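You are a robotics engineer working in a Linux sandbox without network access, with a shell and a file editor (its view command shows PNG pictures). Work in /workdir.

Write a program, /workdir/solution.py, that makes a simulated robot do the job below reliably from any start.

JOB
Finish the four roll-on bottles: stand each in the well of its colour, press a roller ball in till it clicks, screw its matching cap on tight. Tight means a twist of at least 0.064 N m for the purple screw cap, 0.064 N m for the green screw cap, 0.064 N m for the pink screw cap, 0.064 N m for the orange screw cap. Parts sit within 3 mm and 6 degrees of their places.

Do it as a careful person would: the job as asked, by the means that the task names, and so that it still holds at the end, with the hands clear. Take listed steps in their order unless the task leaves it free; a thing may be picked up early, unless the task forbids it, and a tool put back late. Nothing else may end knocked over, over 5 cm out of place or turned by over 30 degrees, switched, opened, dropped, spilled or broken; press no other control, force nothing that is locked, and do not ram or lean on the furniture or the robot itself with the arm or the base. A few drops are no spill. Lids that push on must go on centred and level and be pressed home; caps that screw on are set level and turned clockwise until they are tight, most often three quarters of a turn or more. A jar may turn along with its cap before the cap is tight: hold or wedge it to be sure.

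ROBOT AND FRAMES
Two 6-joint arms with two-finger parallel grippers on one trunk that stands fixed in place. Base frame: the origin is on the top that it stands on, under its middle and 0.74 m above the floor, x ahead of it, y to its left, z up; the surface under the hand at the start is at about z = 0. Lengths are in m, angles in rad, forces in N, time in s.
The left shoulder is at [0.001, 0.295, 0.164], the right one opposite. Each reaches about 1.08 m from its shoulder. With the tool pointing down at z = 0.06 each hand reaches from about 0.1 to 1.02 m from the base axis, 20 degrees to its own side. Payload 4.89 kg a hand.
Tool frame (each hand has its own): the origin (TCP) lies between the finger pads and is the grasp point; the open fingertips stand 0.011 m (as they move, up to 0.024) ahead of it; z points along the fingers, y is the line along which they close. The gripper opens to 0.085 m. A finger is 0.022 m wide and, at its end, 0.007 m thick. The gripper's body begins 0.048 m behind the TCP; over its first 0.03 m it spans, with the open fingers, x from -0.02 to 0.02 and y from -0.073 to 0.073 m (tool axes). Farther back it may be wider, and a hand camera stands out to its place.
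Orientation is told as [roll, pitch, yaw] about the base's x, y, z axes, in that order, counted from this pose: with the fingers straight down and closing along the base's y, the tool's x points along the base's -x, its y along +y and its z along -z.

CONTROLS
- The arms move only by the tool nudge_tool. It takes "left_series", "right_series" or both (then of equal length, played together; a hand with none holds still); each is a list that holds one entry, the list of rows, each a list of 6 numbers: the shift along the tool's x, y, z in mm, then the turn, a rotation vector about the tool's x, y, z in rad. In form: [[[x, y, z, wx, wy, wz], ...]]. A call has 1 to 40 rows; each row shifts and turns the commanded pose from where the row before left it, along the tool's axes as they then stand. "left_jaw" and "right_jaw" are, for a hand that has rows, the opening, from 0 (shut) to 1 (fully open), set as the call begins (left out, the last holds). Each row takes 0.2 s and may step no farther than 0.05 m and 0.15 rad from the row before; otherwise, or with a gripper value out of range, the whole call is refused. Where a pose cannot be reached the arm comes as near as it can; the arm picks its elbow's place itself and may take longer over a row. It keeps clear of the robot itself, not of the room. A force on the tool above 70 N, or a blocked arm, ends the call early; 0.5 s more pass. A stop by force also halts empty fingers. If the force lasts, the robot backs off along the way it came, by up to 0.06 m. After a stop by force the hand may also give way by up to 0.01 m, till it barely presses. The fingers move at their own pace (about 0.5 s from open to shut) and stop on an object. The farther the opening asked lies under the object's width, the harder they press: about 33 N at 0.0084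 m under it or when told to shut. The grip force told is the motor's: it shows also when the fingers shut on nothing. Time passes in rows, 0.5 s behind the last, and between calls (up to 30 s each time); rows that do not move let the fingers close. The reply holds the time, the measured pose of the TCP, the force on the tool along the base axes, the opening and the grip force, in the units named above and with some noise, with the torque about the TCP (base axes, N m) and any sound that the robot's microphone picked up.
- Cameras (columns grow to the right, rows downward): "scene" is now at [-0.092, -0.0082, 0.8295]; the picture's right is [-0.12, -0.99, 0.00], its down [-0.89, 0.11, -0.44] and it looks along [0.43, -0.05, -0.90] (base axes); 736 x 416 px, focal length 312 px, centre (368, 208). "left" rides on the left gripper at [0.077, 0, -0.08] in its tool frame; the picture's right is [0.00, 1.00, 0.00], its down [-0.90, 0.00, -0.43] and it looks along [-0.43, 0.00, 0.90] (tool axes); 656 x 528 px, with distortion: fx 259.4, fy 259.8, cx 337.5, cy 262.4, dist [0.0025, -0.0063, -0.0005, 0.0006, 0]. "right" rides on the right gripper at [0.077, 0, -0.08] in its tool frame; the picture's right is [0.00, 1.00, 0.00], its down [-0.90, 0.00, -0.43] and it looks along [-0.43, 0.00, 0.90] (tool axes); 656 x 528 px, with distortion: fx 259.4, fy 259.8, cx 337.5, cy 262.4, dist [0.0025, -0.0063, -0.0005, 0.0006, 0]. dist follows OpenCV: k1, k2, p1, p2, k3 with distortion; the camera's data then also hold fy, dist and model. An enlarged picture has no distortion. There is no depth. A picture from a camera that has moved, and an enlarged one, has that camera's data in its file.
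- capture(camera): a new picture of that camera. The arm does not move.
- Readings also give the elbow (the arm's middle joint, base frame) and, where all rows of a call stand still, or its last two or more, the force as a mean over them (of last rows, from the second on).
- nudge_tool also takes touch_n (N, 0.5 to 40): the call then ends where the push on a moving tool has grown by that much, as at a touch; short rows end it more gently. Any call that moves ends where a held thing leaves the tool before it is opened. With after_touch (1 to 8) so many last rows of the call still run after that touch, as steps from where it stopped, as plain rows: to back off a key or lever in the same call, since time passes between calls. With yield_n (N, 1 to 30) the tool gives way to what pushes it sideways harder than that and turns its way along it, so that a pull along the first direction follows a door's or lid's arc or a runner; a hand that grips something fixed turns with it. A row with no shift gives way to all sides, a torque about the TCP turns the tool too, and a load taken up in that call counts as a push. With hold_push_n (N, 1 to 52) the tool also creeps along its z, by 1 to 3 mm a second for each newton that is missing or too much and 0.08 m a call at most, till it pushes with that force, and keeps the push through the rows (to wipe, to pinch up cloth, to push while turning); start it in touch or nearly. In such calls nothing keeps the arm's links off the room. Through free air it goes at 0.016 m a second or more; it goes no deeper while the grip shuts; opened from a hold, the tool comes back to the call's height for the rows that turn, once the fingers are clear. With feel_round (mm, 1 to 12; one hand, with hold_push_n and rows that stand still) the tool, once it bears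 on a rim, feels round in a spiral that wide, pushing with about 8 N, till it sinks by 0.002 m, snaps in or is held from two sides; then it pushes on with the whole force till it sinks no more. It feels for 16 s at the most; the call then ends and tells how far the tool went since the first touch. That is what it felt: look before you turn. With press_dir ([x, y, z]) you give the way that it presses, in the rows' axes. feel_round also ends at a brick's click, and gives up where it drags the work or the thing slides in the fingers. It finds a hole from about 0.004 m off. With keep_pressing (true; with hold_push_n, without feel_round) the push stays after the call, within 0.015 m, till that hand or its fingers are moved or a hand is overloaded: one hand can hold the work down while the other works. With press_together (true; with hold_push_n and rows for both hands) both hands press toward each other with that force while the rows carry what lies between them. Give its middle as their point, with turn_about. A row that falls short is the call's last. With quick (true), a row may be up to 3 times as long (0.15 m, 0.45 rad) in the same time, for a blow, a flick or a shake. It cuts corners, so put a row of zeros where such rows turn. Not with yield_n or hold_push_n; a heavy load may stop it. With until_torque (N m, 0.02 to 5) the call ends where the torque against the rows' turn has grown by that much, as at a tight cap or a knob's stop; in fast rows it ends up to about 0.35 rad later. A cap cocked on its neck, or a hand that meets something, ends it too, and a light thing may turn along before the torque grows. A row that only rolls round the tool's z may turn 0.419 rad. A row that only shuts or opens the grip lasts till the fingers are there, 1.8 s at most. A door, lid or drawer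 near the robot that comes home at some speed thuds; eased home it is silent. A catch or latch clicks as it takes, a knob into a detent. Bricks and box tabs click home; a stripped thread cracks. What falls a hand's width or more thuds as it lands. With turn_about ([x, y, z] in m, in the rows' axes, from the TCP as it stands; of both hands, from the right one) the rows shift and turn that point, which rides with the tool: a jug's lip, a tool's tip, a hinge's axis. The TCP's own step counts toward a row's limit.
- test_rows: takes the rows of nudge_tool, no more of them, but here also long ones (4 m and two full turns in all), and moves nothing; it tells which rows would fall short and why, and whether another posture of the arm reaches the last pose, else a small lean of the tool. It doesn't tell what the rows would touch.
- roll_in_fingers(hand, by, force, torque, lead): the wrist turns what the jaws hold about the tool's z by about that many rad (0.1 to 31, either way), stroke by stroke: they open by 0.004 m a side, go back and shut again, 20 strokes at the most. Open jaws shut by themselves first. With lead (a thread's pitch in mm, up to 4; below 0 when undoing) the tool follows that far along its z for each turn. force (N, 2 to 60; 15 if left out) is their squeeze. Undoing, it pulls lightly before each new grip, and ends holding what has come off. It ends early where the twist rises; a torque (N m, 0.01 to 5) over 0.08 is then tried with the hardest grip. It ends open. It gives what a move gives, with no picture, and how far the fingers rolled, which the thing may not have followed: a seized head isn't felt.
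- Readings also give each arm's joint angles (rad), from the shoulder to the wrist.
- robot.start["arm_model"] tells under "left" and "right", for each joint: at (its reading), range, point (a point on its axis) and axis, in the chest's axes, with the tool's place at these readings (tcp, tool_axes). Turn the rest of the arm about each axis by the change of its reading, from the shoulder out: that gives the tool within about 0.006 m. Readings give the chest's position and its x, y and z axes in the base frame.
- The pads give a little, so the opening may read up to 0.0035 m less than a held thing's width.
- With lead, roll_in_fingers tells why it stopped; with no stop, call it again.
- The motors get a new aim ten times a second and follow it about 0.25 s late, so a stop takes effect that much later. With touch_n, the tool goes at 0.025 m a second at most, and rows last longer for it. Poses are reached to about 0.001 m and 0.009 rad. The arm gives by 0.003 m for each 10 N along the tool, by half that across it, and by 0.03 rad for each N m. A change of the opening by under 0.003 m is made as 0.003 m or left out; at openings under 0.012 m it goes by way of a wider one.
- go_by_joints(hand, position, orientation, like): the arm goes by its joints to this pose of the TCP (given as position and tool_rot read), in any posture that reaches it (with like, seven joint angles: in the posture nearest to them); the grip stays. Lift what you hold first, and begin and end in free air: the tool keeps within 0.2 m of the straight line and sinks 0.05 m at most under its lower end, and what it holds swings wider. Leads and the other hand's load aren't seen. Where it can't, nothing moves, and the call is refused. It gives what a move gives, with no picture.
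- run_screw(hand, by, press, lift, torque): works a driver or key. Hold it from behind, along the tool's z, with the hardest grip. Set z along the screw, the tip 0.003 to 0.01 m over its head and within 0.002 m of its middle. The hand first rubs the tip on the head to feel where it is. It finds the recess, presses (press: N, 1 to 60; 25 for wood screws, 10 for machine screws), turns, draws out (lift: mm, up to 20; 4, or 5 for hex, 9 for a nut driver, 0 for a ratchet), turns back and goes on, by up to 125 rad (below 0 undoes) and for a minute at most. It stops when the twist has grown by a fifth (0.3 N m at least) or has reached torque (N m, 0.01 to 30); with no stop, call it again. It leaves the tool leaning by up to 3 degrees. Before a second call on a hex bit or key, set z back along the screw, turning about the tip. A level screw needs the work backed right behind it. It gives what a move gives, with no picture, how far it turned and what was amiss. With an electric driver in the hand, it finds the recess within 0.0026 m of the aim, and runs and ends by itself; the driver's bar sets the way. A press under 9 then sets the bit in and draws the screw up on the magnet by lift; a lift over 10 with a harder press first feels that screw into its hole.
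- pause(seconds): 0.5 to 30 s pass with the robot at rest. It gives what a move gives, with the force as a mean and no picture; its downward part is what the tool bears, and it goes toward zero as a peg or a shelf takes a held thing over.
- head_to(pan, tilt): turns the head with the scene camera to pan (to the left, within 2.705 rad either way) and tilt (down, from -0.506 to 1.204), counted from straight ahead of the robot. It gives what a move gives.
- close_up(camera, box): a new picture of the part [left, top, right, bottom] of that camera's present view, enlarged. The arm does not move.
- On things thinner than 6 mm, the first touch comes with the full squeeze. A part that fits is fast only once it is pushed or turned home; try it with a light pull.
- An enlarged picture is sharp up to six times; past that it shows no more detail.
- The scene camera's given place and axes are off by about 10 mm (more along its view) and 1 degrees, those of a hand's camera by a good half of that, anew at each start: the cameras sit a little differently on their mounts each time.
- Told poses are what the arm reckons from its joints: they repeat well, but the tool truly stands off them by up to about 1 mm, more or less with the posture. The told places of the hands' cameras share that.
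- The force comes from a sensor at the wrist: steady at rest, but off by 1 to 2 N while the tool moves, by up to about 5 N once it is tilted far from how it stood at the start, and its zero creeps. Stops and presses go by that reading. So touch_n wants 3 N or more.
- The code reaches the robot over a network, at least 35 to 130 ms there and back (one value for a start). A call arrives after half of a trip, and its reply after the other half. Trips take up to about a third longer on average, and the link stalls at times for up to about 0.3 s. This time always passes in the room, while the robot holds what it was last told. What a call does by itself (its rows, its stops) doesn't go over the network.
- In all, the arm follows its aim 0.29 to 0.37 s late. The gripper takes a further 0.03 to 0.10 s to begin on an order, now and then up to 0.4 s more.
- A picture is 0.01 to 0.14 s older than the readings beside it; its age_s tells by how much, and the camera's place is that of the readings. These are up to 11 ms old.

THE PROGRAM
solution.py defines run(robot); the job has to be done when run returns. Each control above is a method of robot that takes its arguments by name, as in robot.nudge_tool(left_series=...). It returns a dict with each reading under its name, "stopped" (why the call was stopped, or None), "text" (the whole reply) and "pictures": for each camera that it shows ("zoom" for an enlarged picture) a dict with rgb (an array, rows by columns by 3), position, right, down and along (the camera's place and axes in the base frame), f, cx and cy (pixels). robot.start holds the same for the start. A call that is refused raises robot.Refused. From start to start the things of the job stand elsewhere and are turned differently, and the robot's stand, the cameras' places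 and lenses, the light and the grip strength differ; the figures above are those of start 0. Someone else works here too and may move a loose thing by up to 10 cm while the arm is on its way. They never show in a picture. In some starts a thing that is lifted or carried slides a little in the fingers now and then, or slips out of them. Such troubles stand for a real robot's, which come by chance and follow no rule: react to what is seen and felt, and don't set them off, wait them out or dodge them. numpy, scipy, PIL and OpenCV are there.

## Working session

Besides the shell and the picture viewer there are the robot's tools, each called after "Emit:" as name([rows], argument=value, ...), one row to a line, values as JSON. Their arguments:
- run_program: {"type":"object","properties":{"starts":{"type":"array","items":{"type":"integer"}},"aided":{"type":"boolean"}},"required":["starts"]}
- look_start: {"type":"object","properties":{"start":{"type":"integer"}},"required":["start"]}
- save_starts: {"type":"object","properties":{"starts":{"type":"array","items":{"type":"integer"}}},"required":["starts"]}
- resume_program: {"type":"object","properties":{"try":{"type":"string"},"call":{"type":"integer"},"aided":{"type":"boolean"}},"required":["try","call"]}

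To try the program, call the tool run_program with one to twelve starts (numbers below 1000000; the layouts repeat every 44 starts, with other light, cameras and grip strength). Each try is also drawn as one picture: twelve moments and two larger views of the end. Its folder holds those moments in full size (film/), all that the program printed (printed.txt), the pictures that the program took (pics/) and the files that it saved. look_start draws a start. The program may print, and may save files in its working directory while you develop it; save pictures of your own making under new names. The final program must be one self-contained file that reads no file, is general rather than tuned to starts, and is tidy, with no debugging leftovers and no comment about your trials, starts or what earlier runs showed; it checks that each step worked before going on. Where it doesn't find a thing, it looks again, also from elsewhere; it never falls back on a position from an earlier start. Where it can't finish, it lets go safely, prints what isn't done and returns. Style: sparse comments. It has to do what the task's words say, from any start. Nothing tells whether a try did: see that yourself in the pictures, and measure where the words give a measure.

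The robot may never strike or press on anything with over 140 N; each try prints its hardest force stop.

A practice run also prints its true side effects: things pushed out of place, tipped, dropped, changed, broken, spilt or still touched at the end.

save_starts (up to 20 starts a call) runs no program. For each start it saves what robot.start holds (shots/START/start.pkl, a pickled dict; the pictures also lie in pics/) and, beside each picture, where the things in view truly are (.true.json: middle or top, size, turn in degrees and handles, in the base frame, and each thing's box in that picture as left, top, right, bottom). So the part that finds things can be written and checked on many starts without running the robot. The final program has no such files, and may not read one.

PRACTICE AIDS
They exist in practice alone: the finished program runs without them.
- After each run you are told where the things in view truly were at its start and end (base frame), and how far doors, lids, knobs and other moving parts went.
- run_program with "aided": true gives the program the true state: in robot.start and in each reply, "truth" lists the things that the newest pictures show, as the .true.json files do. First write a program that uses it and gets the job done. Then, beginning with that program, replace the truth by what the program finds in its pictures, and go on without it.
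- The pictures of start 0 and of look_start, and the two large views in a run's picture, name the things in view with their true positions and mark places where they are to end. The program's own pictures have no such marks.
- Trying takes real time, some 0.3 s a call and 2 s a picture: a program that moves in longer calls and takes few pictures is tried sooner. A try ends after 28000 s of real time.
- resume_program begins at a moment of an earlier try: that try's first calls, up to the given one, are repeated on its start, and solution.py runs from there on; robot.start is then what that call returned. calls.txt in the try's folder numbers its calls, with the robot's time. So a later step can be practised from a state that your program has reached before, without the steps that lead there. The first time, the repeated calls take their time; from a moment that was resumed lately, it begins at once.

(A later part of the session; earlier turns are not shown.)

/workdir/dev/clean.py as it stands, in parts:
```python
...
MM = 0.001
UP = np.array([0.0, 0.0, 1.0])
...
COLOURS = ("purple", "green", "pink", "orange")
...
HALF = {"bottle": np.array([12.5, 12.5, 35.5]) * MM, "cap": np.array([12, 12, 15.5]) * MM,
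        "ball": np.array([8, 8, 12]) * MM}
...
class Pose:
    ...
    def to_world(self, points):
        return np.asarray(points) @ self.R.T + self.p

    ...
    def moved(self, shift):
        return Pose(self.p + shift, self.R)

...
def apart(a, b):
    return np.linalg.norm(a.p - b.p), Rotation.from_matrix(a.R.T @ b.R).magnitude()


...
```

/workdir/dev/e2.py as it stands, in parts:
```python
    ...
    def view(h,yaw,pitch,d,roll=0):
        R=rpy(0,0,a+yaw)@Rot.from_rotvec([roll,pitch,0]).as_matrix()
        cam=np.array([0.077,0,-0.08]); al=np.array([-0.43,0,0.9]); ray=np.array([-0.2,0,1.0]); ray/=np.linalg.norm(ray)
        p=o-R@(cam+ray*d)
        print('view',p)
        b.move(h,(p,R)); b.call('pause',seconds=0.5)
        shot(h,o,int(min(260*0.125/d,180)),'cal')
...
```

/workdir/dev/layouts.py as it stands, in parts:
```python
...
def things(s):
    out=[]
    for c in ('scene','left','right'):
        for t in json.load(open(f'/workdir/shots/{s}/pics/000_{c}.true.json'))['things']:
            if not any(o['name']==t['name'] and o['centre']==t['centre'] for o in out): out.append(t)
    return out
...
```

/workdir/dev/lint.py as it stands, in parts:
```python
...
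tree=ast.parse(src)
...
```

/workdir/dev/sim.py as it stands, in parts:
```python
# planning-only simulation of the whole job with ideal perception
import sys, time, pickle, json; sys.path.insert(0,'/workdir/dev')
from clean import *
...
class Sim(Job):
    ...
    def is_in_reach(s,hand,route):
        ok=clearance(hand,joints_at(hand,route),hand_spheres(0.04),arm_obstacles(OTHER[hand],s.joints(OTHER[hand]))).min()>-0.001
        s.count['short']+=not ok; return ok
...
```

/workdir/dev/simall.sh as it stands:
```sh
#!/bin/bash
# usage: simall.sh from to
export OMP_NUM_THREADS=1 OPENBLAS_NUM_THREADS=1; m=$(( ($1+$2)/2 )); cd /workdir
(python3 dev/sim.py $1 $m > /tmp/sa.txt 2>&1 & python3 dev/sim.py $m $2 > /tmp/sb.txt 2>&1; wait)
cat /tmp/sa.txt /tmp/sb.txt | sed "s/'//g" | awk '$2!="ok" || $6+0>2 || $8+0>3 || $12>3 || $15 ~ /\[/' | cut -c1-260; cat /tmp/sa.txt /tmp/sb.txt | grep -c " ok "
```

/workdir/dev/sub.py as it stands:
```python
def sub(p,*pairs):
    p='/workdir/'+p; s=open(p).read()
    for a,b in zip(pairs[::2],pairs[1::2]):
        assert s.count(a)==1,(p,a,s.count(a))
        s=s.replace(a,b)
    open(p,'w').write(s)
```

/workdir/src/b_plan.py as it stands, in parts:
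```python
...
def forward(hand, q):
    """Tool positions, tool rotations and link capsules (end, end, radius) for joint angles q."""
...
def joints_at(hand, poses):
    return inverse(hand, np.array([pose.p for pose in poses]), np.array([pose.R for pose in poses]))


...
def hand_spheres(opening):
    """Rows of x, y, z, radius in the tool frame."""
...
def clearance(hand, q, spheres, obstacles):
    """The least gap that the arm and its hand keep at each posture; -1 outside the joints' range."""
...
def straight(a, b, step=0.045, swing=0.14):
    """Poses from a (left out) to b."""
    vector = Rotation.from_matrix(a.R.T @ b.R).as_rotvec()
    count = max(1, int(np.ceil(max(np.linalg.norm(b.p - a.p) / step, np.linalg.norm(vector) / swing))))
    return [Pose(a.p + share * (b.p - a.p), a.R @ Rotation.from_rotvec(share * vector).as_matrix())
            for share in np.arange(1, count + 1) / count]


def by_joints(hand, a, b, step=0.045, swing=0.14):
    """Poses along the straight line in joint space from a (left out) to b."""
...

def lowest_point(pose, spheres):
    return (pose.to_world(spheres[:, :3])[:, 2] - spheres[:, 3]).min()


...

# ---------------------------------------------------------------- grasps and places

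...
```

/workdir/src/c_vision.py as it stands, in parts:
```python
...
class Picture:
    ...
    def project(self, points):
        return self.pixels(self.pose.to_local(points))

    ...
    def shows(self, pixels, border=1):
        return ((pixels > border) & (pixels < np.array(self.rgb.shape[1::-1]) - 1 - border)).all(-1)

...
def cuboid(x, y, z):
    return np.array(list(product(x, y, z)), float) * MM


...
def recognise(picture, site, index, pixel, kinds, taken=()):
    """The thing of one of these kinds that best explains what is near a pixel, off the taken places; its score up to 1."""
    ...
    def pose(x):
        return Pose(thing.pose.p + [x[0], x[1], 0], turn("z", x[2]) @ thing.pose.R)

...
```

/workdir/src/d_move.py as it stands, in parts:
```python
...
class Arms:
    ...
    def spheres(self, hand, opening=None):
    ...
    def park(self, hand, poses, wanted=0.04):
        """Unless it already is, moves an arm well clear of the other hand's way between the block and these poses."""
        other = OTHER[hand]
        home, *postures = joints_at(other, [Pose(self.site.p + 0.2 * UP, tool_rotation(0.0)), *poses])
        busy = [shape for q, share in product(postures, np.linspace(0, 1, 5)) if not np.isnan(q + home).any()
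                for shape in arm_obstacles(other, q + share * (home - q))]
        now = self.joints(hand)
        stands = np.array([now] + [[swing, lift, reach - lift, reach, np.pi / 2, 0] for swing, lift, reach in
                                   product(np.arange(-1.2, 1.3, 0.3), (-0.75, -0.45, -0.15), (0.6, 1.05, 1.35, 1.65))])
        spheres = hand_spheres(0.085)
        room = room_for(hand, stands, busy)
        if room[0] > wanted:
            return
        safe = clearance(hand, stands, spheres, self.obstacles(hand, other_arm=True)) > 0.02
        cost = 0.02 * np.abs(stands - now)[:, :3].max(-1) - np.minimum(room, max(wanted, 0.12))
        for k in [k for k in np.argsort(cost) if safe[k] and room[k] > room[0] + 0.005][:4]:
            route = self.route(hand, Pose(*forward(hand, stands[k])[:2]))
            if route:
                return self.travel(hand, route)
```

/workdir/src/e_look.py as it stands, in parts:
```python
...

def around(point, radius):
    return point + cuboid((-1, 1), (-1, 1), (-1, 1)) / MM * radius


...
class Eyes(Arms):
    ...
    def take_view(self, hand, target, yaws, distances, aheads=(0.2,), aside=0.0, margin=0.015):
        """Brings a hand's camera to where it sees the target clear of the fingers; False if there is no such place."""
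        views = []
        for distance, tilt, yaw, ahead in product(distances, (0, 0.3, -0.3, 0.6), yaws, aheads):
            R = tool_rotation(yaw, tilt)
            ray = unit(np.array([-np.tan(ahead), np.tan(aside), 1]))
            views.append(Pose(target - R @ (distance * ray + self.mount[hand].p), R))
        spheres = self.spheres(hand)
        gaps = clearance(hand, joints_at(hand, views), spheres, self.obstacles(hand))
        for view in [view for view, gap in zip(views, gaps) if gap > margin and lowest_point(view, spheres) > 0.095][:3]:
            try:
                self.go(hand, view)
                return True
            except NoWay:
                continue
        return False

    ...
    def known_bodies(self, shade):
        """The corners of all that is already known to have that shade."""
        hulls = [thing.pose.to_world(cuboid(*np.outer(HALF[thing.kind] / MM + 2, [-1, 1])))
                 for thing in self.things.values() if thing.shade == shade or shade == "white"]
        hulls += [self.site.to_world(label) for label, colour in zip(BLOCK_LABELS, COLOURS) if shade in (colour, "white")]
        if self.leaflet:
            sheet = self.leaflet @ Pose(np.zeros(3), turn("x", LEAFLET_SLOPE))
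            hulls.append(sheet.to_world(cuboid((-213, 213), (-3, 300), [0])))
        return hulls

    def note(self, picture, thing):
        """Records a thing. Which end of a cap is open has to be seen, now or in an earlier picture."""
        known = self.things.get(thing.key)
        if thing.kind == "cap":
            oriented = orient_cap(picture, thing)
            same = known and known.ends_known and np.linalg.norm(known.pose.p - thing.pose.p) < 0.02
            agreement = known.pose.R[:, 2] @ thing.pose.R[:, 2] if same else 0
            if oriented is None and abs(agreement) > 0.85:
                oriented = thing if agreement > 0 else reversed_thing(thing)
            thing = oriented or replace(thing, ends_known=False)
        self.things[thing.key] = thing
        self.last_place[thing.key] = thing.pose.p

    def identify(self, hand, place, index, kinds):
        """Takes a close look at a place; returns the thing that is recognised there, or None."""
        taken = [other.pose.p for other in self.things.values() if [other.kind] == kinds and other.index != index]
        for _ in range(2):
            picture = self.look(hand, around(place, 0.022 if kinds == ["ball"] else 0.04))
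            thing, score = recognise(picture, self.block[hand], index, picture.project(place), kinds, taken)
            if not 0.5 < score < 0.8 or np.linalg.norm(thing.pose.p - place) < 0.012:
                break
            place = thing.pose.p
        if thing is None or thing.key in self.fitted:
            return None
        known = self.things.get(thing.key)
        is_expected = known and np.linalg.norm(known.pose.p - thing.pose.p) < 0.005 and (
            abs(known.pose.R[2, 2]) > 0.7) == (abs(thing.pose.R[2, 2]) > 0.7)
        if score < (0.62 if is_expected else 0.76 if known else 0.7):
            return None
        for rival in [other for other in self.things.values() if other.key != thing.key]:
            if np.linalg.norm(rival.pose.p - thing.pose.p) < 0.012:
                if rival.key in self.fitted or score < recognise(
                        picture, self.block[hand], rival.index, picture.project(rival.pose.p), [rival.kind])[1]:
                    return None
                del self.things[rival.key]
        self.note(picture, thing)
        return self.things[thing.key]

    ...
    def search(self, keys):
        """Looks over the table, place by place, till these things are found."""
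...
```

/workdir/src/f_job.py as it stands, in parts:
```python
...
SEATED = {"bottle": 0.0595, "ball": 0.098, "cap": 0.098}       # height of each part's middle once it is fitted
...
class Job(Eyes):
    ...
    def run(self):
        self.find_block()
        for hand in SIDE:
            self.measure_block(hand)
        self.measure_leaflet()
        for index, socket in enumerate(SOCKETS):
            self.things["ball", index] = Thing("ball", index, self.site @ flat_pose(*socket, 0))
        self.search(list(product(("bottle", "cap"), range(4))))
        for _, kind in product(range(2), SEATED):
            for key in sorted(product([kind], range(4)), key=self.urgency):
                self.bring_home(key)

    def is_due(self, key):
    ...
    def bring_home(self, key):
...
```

```bash
cd /workdir; export OMP_NUM_THREADS=1 OPENBLAS_NUM_THREADS=1; cat > /tmp/p7.py <<'EOF'
import sys,re; sys.path.insert(0,'/workdir/dev')
from sub import sub
s=open('/workdir/src/b_plan.py').read()
a=s.index('def lowest_point('); b=s.index('# ---------------------------------------------------------------- grasps')
s=s[:a]+'''def lowest_point(p, R, spheres):
    return p[..., 2] + (R[..., 2, :] @ spheres[:, :3].T - spheres[:, 3]).min(-1)


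def connect(first, last, is_free, rng):
    """Grows a random tree from each of two postures till they meet; the postures along that way, or None."""
    leverage = np.array([0.7, 0.7, 0.5, 0.3, 0.3, 0.1])

    def line(a, b):
        return np.linspace(a, b, int(np.abs(b - a) @ leverage / 0.02) + 2)[1:]

    def extend(tree, aim):
        branch = min(tree, key=lambda branch: np.abs(branch[-1] - aim) @ leverage)
        steps = line(branch[-1], aim)
        count = np.cumprod(is_free(steps)).sum()
        if count:
            tree.append(branch + [aim if count == len(steps) else steps[count * 2 // 3]])
        return count == len(steps)

    trees = [[first]], [[last]]
    for attempt in range(400):
        one, other = trees[attempt % 2], trees[1 - attempt % 2]
        extend(one, rng.normal(one[rng.integers(len(one))][-1], 0.1 / leverage))
        if extend(other, one[-1][-1]):
            way, rest = [first], trees[0][-1] + trees[1][-1][::-1]
            while len(rest) > 1:
                rest = rest[next((k for k in range(len(rest) - 1, 1, -1) if is_free(line(rest[0], rest[k])).all()), 1):]
                way.append(rest[0])
            return way
    return None


def plan_route(hand, start, goal, spheres, obstacles, rng, direct=True):
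    """Poses that lead from start to goal clear of everything, or None."""
    ends = clearance(hand, joints_at(hand, [start, goal]), spheres, obstacles)

    def is_free(q, margin, floor=-1.0):
        p, R, _ = forward(hand, q)
        for end, gap in zip((start, goal), ends):
            away = np.linalg.norm(p - end.p, axis=1) + 0.1 * np.abs(R - end.R).max((1, 2))
            margin = np.minimum(margin, gap - 0.002 + 0.1 * away)
        return (clearance(hand, q, spheres, obstacles) >= margin) & (lowest_point(p, R, spheres) > floor) & (R[:, 2, 2] < -0.3)

    def is_clear(route, margin):
        q = joints_at(hand, [start] + [pose for a, b in zip([start] + route, route) for pose in straight(a, b, 0.016, 0.075)])
        return np.abs(np.diff(q, axis=0)).max() < 0.25 and is_free(q[1:], margin).all()

    def across(height, margin, roundabout):
        """Up to that height, over, and down again."""
        first, last = (end.moved(max(0.0, height - lowest_point(end.p, end.R, spheres)) * UP) for end in (start, goal))
        up = straight(start, first) if first.p[2] > start.p[2] else []
        down = straight(last, goal) if last.p[2] > goal.p[2] else []
        way, floor = joints_at(hand, [first, last]), min(height, 0.1) - 0.007
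        if not is_free(joints_at(hand, up + [first, last] + down), margin).all():
            return None
        if roundabout:
            way = connect(*way, lambda q: is_free(q, margin, floor), rng) or []
        pace = (0.02, 0.08) if roundabout else ()
        middle = [pose for a, b in zip(way, way[1:]) for pose in by_joints(hand, a, b, *pace)]
        if middle and (roundabout or is_free(joints_at(hand, middle), margin, floor).all() and is_clear(up + middle + down, margin)):
            return up + middle + down
        return None

    distance, angle = apart(start, goal)
    if direct and distance < 0.08 and angle < 0.5 and is_clear(straight(start, goal), 0.008):
        return straight(start, goal)
    trials = [(height, 0.012, False) for height in (0.1, 0.115, 0.135, 0.17, 0.22, 0.3) if direct]
    trials += [(0.11, 0.012, True), (0.06, 0.01, True), (0.0, 0.005, True)] if ends[1] > -0.003 else []
    return next(filter(None, (across(*trial) for trial in trials)), None)


'''+s[b:]
open('/workdir/src/b_plan.py','w').write(s)
sub('src/e_look.py', 'lowest_point(view, spheres)', 'lowest_point(view.p, view.R, spheres)',
'''            thing, score = recognise(picture, self.block[hand], index, picture.project(place), kinds, taken)
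''', '''            thing, score = max((recognise(picture, self.block[hand], k, picture.project(place), kinds, taken) for k in indices),
                               key=lambda result: result[1])
''', '''        taken = [other''', '''        indices = LOOKALIKES if index in LOOKALIKES and kinds != ["ball"] else [index]
        taken = [other''',
'''        for rival in [other for other in self.things.values() if other.key != thing.key]:
            if np.linalg.norm(rival.pose.p - thing.pose.p) < 0.012:
                if rival.key in self.fitted or score < recognise(
                        picture, self.block[hand], rival.index, picture.project(rival.pose.p), [rival.kind])[1]:
                    return None
                del self.things[rival.key]
''', '''        if any(np.linalg.norm(self.things[key].pose.p - thing.pose.p) < 0.02 for key in self.fitted):
            return None
''', '''        self.things[thing.key] = thing
        self.last_place[thing.key] = thing.pose.p
''', '''        self.things = {key: other for key, other in self.things.items() if apart(other.pose, thing.pose)[0] > 0.012}
        self.things[thing.key] = thing
        self.last_place[thing.key] = thing.pose.p
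''', '''        if thing is None or thing.key in self.fitted:
''', '''        if thing is None or thing.key in self.fitted or not picture.shows(picture.project(corners(thing))).all():
''', '''        hulls = [thing.pose.to_world(cuboid(*np.outer(HALF[thing.kind] / MM + 2, [-1, 1])))
                 for thing in self.things.values() if thing.shade == shade or shade == "white"]
''', '''        hulls = [corners(thing) for thing in self.things.values() if shade in (thing.shade, "white")]
''', '''def around(point, radius):
''', '''LOOKALIKES = [COLOURS.index("purple"), COLOURS.index("pink")]


def corners(thing):
    return thing.pose.to_world(cuboid(*np.outer(HALF[thing.kind] / MM + 2, [-1, 1])))


def around(point, radius):
''')
sub('src/f_job.py', '''        self.search(list(product(("bottle", "cap"), range(4))))
        for _, kind in product(range(2), SEATED):
            for key in sorted(product([kind], range(4)), key=self.urgency):
                self.bring_home(key)
''', '''        for _ in range(3):
            self.survey()
            for kind in SEATED:
                for key in sorted(product([kind], range(4)), key=self.urgency):
                    self.bring_home(key)

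    def survey(self):
        """Looks afresh for the bottles and caps that are still loose."""
        loose = [key for key in product(("bottle", "cap"), range(4)) if key not in self.fitted]
        self.things = {key: thing for key, thing in self.things.items() if key not in loose}
        self.failed_grasps = []
        if loose:
            self.search(loose)
''')
sub('src/d_move.py', '''product(np.arange(-1.2, 1.3, 0.3), (-0.75, -0.45, -0.15), (0.6, 1.05, 1.35, 1.65))''', '''product(np.arange(-1.8, 1.6, 0.3), (-0.75, -0.45, -0.25, -0.05), (0.3, 0.6, 1.05, 1.35, 1.65))''')
sub('dev/sim.py', 'joints_at(hand,route),hand_spheres(0.04)', 'joints_at(hand,route),hand_spheres(0.024)')
EOF
python3 /tmp/p7.py; dev/build.sh dev; dev/simall.sh 0 44; grep -E "^(2|33|38) " /tmp/s[ab].txt
cat > solution.py <<'EOF'
import cv2, numpy as np
def run(robot):
    ims=[]
    for pan,tilt in ((1.2,0.0),(0,0.0),(-1.2,0.0),(-2.3,0.1)):
        robot.head_to(pan=pan,tilt=tilt)
        ims.append(robot.capture(camera="scene")["pictures"]["scene"]["rgb"][...,::-1])
    cv2.imwrite("around.png",np.vstack([np.hstack(ims[:2]),np.hstack(ims[2:])]))
    raise SystemExit("look only")
EOF
```

```text
longest line 133
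1736 dev/clean.py
44
/tmp/sa.txt:2 ok  {'put': 6, 'noway': 0, 'short': 0, 'rows': 1328} maxput 2 stroke 5.4  7s
/tmp/sb.txt:33 ok  {'put': 5, 'noway': 0, 'short': 0, 'rows': 1133} maxput 2 stroke 5.3  6s
/tmp/sb.txt:38 ok  {'put': 8, 'noway': 0, 'short': 0, 'rows': 1265} maxput 3 stroke 5.3  13s
```

Emit:
run_program(starts=[33], aided=true)

```text
start 33: the program crashed; ended at 8 s after 8 calls; force stops 0; side effects: none; picture: runs/026_start33/film.png
truly, at the start (base frame, m): lavender oil bottle middle [0.344, 0.366, 0.048], turned 168.0 degrees; mint oil bottle middle [0.208, 0.299, 0.048], turned 8.0 degrees; rose oil bottle middle [0.285, -0.014, 0.048], turned -6.0 degrees; orange oil bottle middle [0.144, 0.28, 0.048], turned 103.0 degrees; roller ball middle [0.255, -0.133, 0.031], turned -102.0 degrees; purple screw cap middle [0.207, -0.13, 0.024], turned 160.0 degrees; roller ball middle [0.245, -0.177, 0.031], turned -102.0 degrees; green screw cap middle [-0.004, -0.282, 0.012], turned 155.0 degrees; roller ball middle [0.236, -0.221, 0.031], turned -102.0 degrees; pink screw cap middle [0.101, -0.056, 0.024], turned 174.0 degrees; roller ball middle [0.226, -0.265, 0.031], turned -102.0 degrees; orange screw cap middle [0.305, -0.162, 0.024], turned 112.0 degrees; roll-on bottle leaflet middle [0.478, -0.017, 0.133], turned -104.0 degrees; capping block middle [0.202, 0.049, 0.03], turned -102.0 degrees; grey work board middle [0.221, 0.045, 0.014], turned -102.0 degrees
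truly, at the end (base frame, m): lavender oil bottle middle [0.344, 0.366, 0.048], turned 168.0 degrees; mint oil bottle middle [0.208, 0.299, 0.048], turned 8.0 degrees; rose oil bottle middle [0.285, -0.014, 0.048], turned -6.0 degrees; orange oil bottle middle [0.144, 0.28, 0.048], turned 103.0 degrees; roller ball middle [0.255, -0.133, 0.031], turned -102.0 degrees; purple screw cap middle [0.207, -0.13, 0.024], turned 160.0 degrees; roller ball middle [0.245, -0.177, 0.031], turned -102.0 degrees; roller ball middle [0.236, -0.221, 0.031], turned -102.0 degrees; pink screw cap middle [0.101, -0.056, 0.024], turned 174.0 degrees; roller ball middle [0.226, -0.265, 0.031], turned -102.0 degrees; orange screw cap middle [0.305, -0.162, 0.024], turned 112.0 degrees; roll-on bottle leaflet middle [0.478, -0.017, 0.133], turned -104.0 degrees; capping block middle [0.202, 0.049, 0.03], turned -102.0 degrees; grey work board middle [0.221, 0.045, 0.014], turned -102.0 degrees
look only
```

View /workdir/runs/026_start33/around.png

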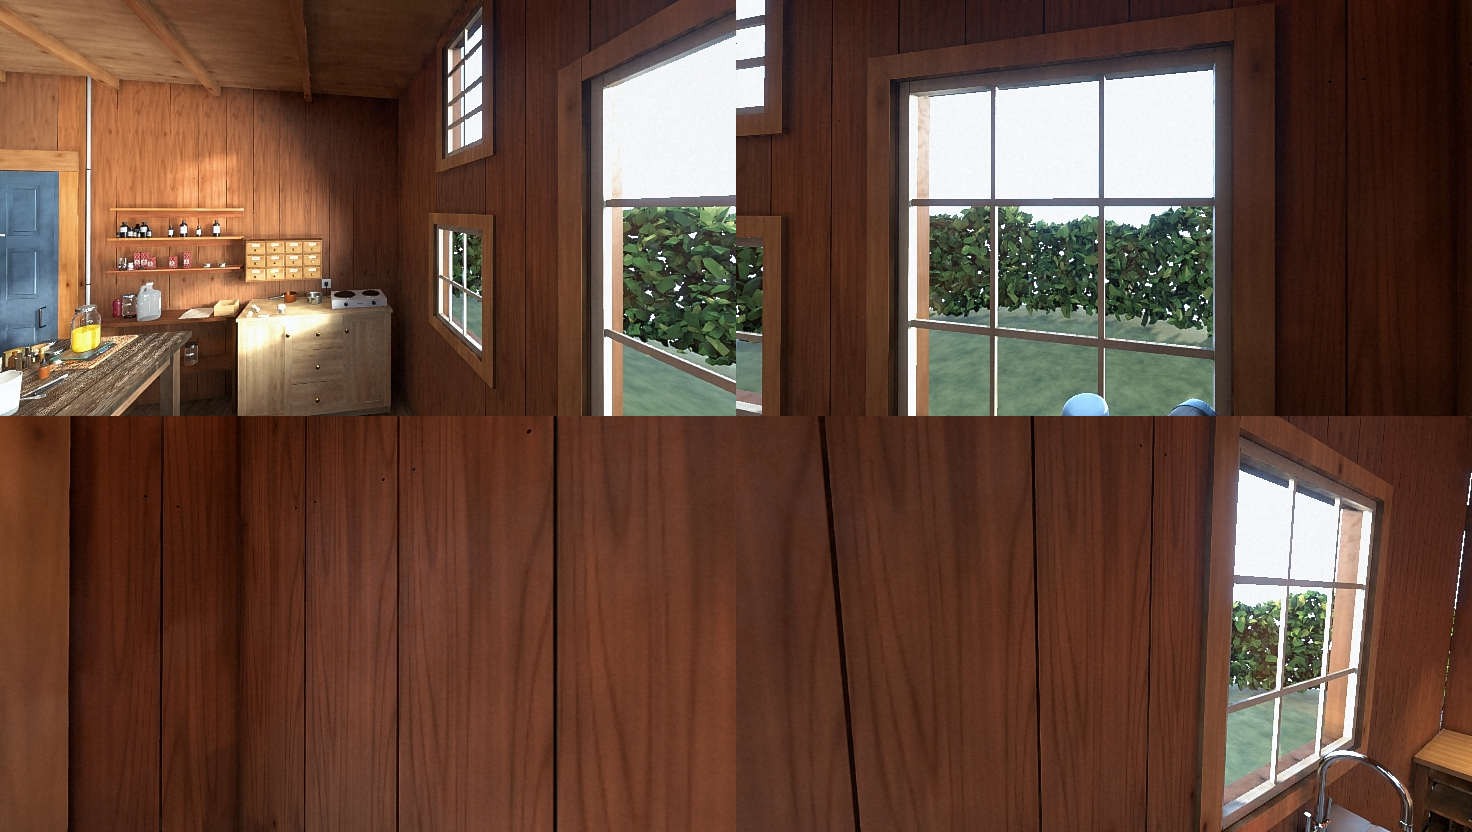

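```bash
cd /workdir && ls src dev && wc -l src/* && cat dev/build.sh
```

```text
dev:
S.pkl
b1.py
b2.py
b3.py
b5.py
b6.py
b7.py
balls.pkl
base.py
build.sh
c1.py
c2.py
c3.py
clean.py
col1.py
col2.py
col3.py
col4.py
col5.py
col6.py
col7.pkl
col7.py
collect.py
cols.pkl
drop.py
drop2.py
e1.py
e2.py
e3.py
e4.py
e5.py
e6.py
e7.py
e8.py
e9.py
g1.py
g2.py
g3.py
g4.py
h1.py
hs.py
k1.py
kin.py
lay0.png
lay1.png
lay2.png
lay2.py
layouts.py
lg.sh
lint.py
m.png
m2.png
mont.py
p1.py
p2.py
pr.sh
room.py
s1.py
s2.py
s3.py
s4.py
s5.py
show.py
sim.py
simall.sh
src_022
src_024
sub.py
v1.py
v2.py
v3.py
wrap.py
x1.py

src:
a_head.py
b_plan.py
c_vision.py
d_move.py
e_look.py
f_job.py
  132 src/a_head.py
  413 src/b_plan.py
  387 src/c_vision.py
  135 src/d_move.py
  209 src/e_look.py
  457 src/f_job.py
 1733 total
#!/bin/bash
# usage: build.sh [dev] [extra file]
cd /workdir
python3 - "$@" <<'PY'
import sys
parts=[open(f'src/{n}.py').read().strip('\n') for n in ('a_head','b_plan','c_vision','d_move','e_look','f_job')]
s='\n\n\n'.join(parts)+'\n'
open('/workdir/dev/clean.py','w').write(s)
if len(sys.argv)>1: s+=open('dev/wrap.py').read()
for f in sys.argv[2:]: s+=open(f).read()
open('solution.py','w').write(s)
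PY
python3 -c "import ast;ast.parse(open('/workdir/solution.py').read())" && (python3 dev/lint.py dev/clean.py; wc -l dev/clean.py)
```

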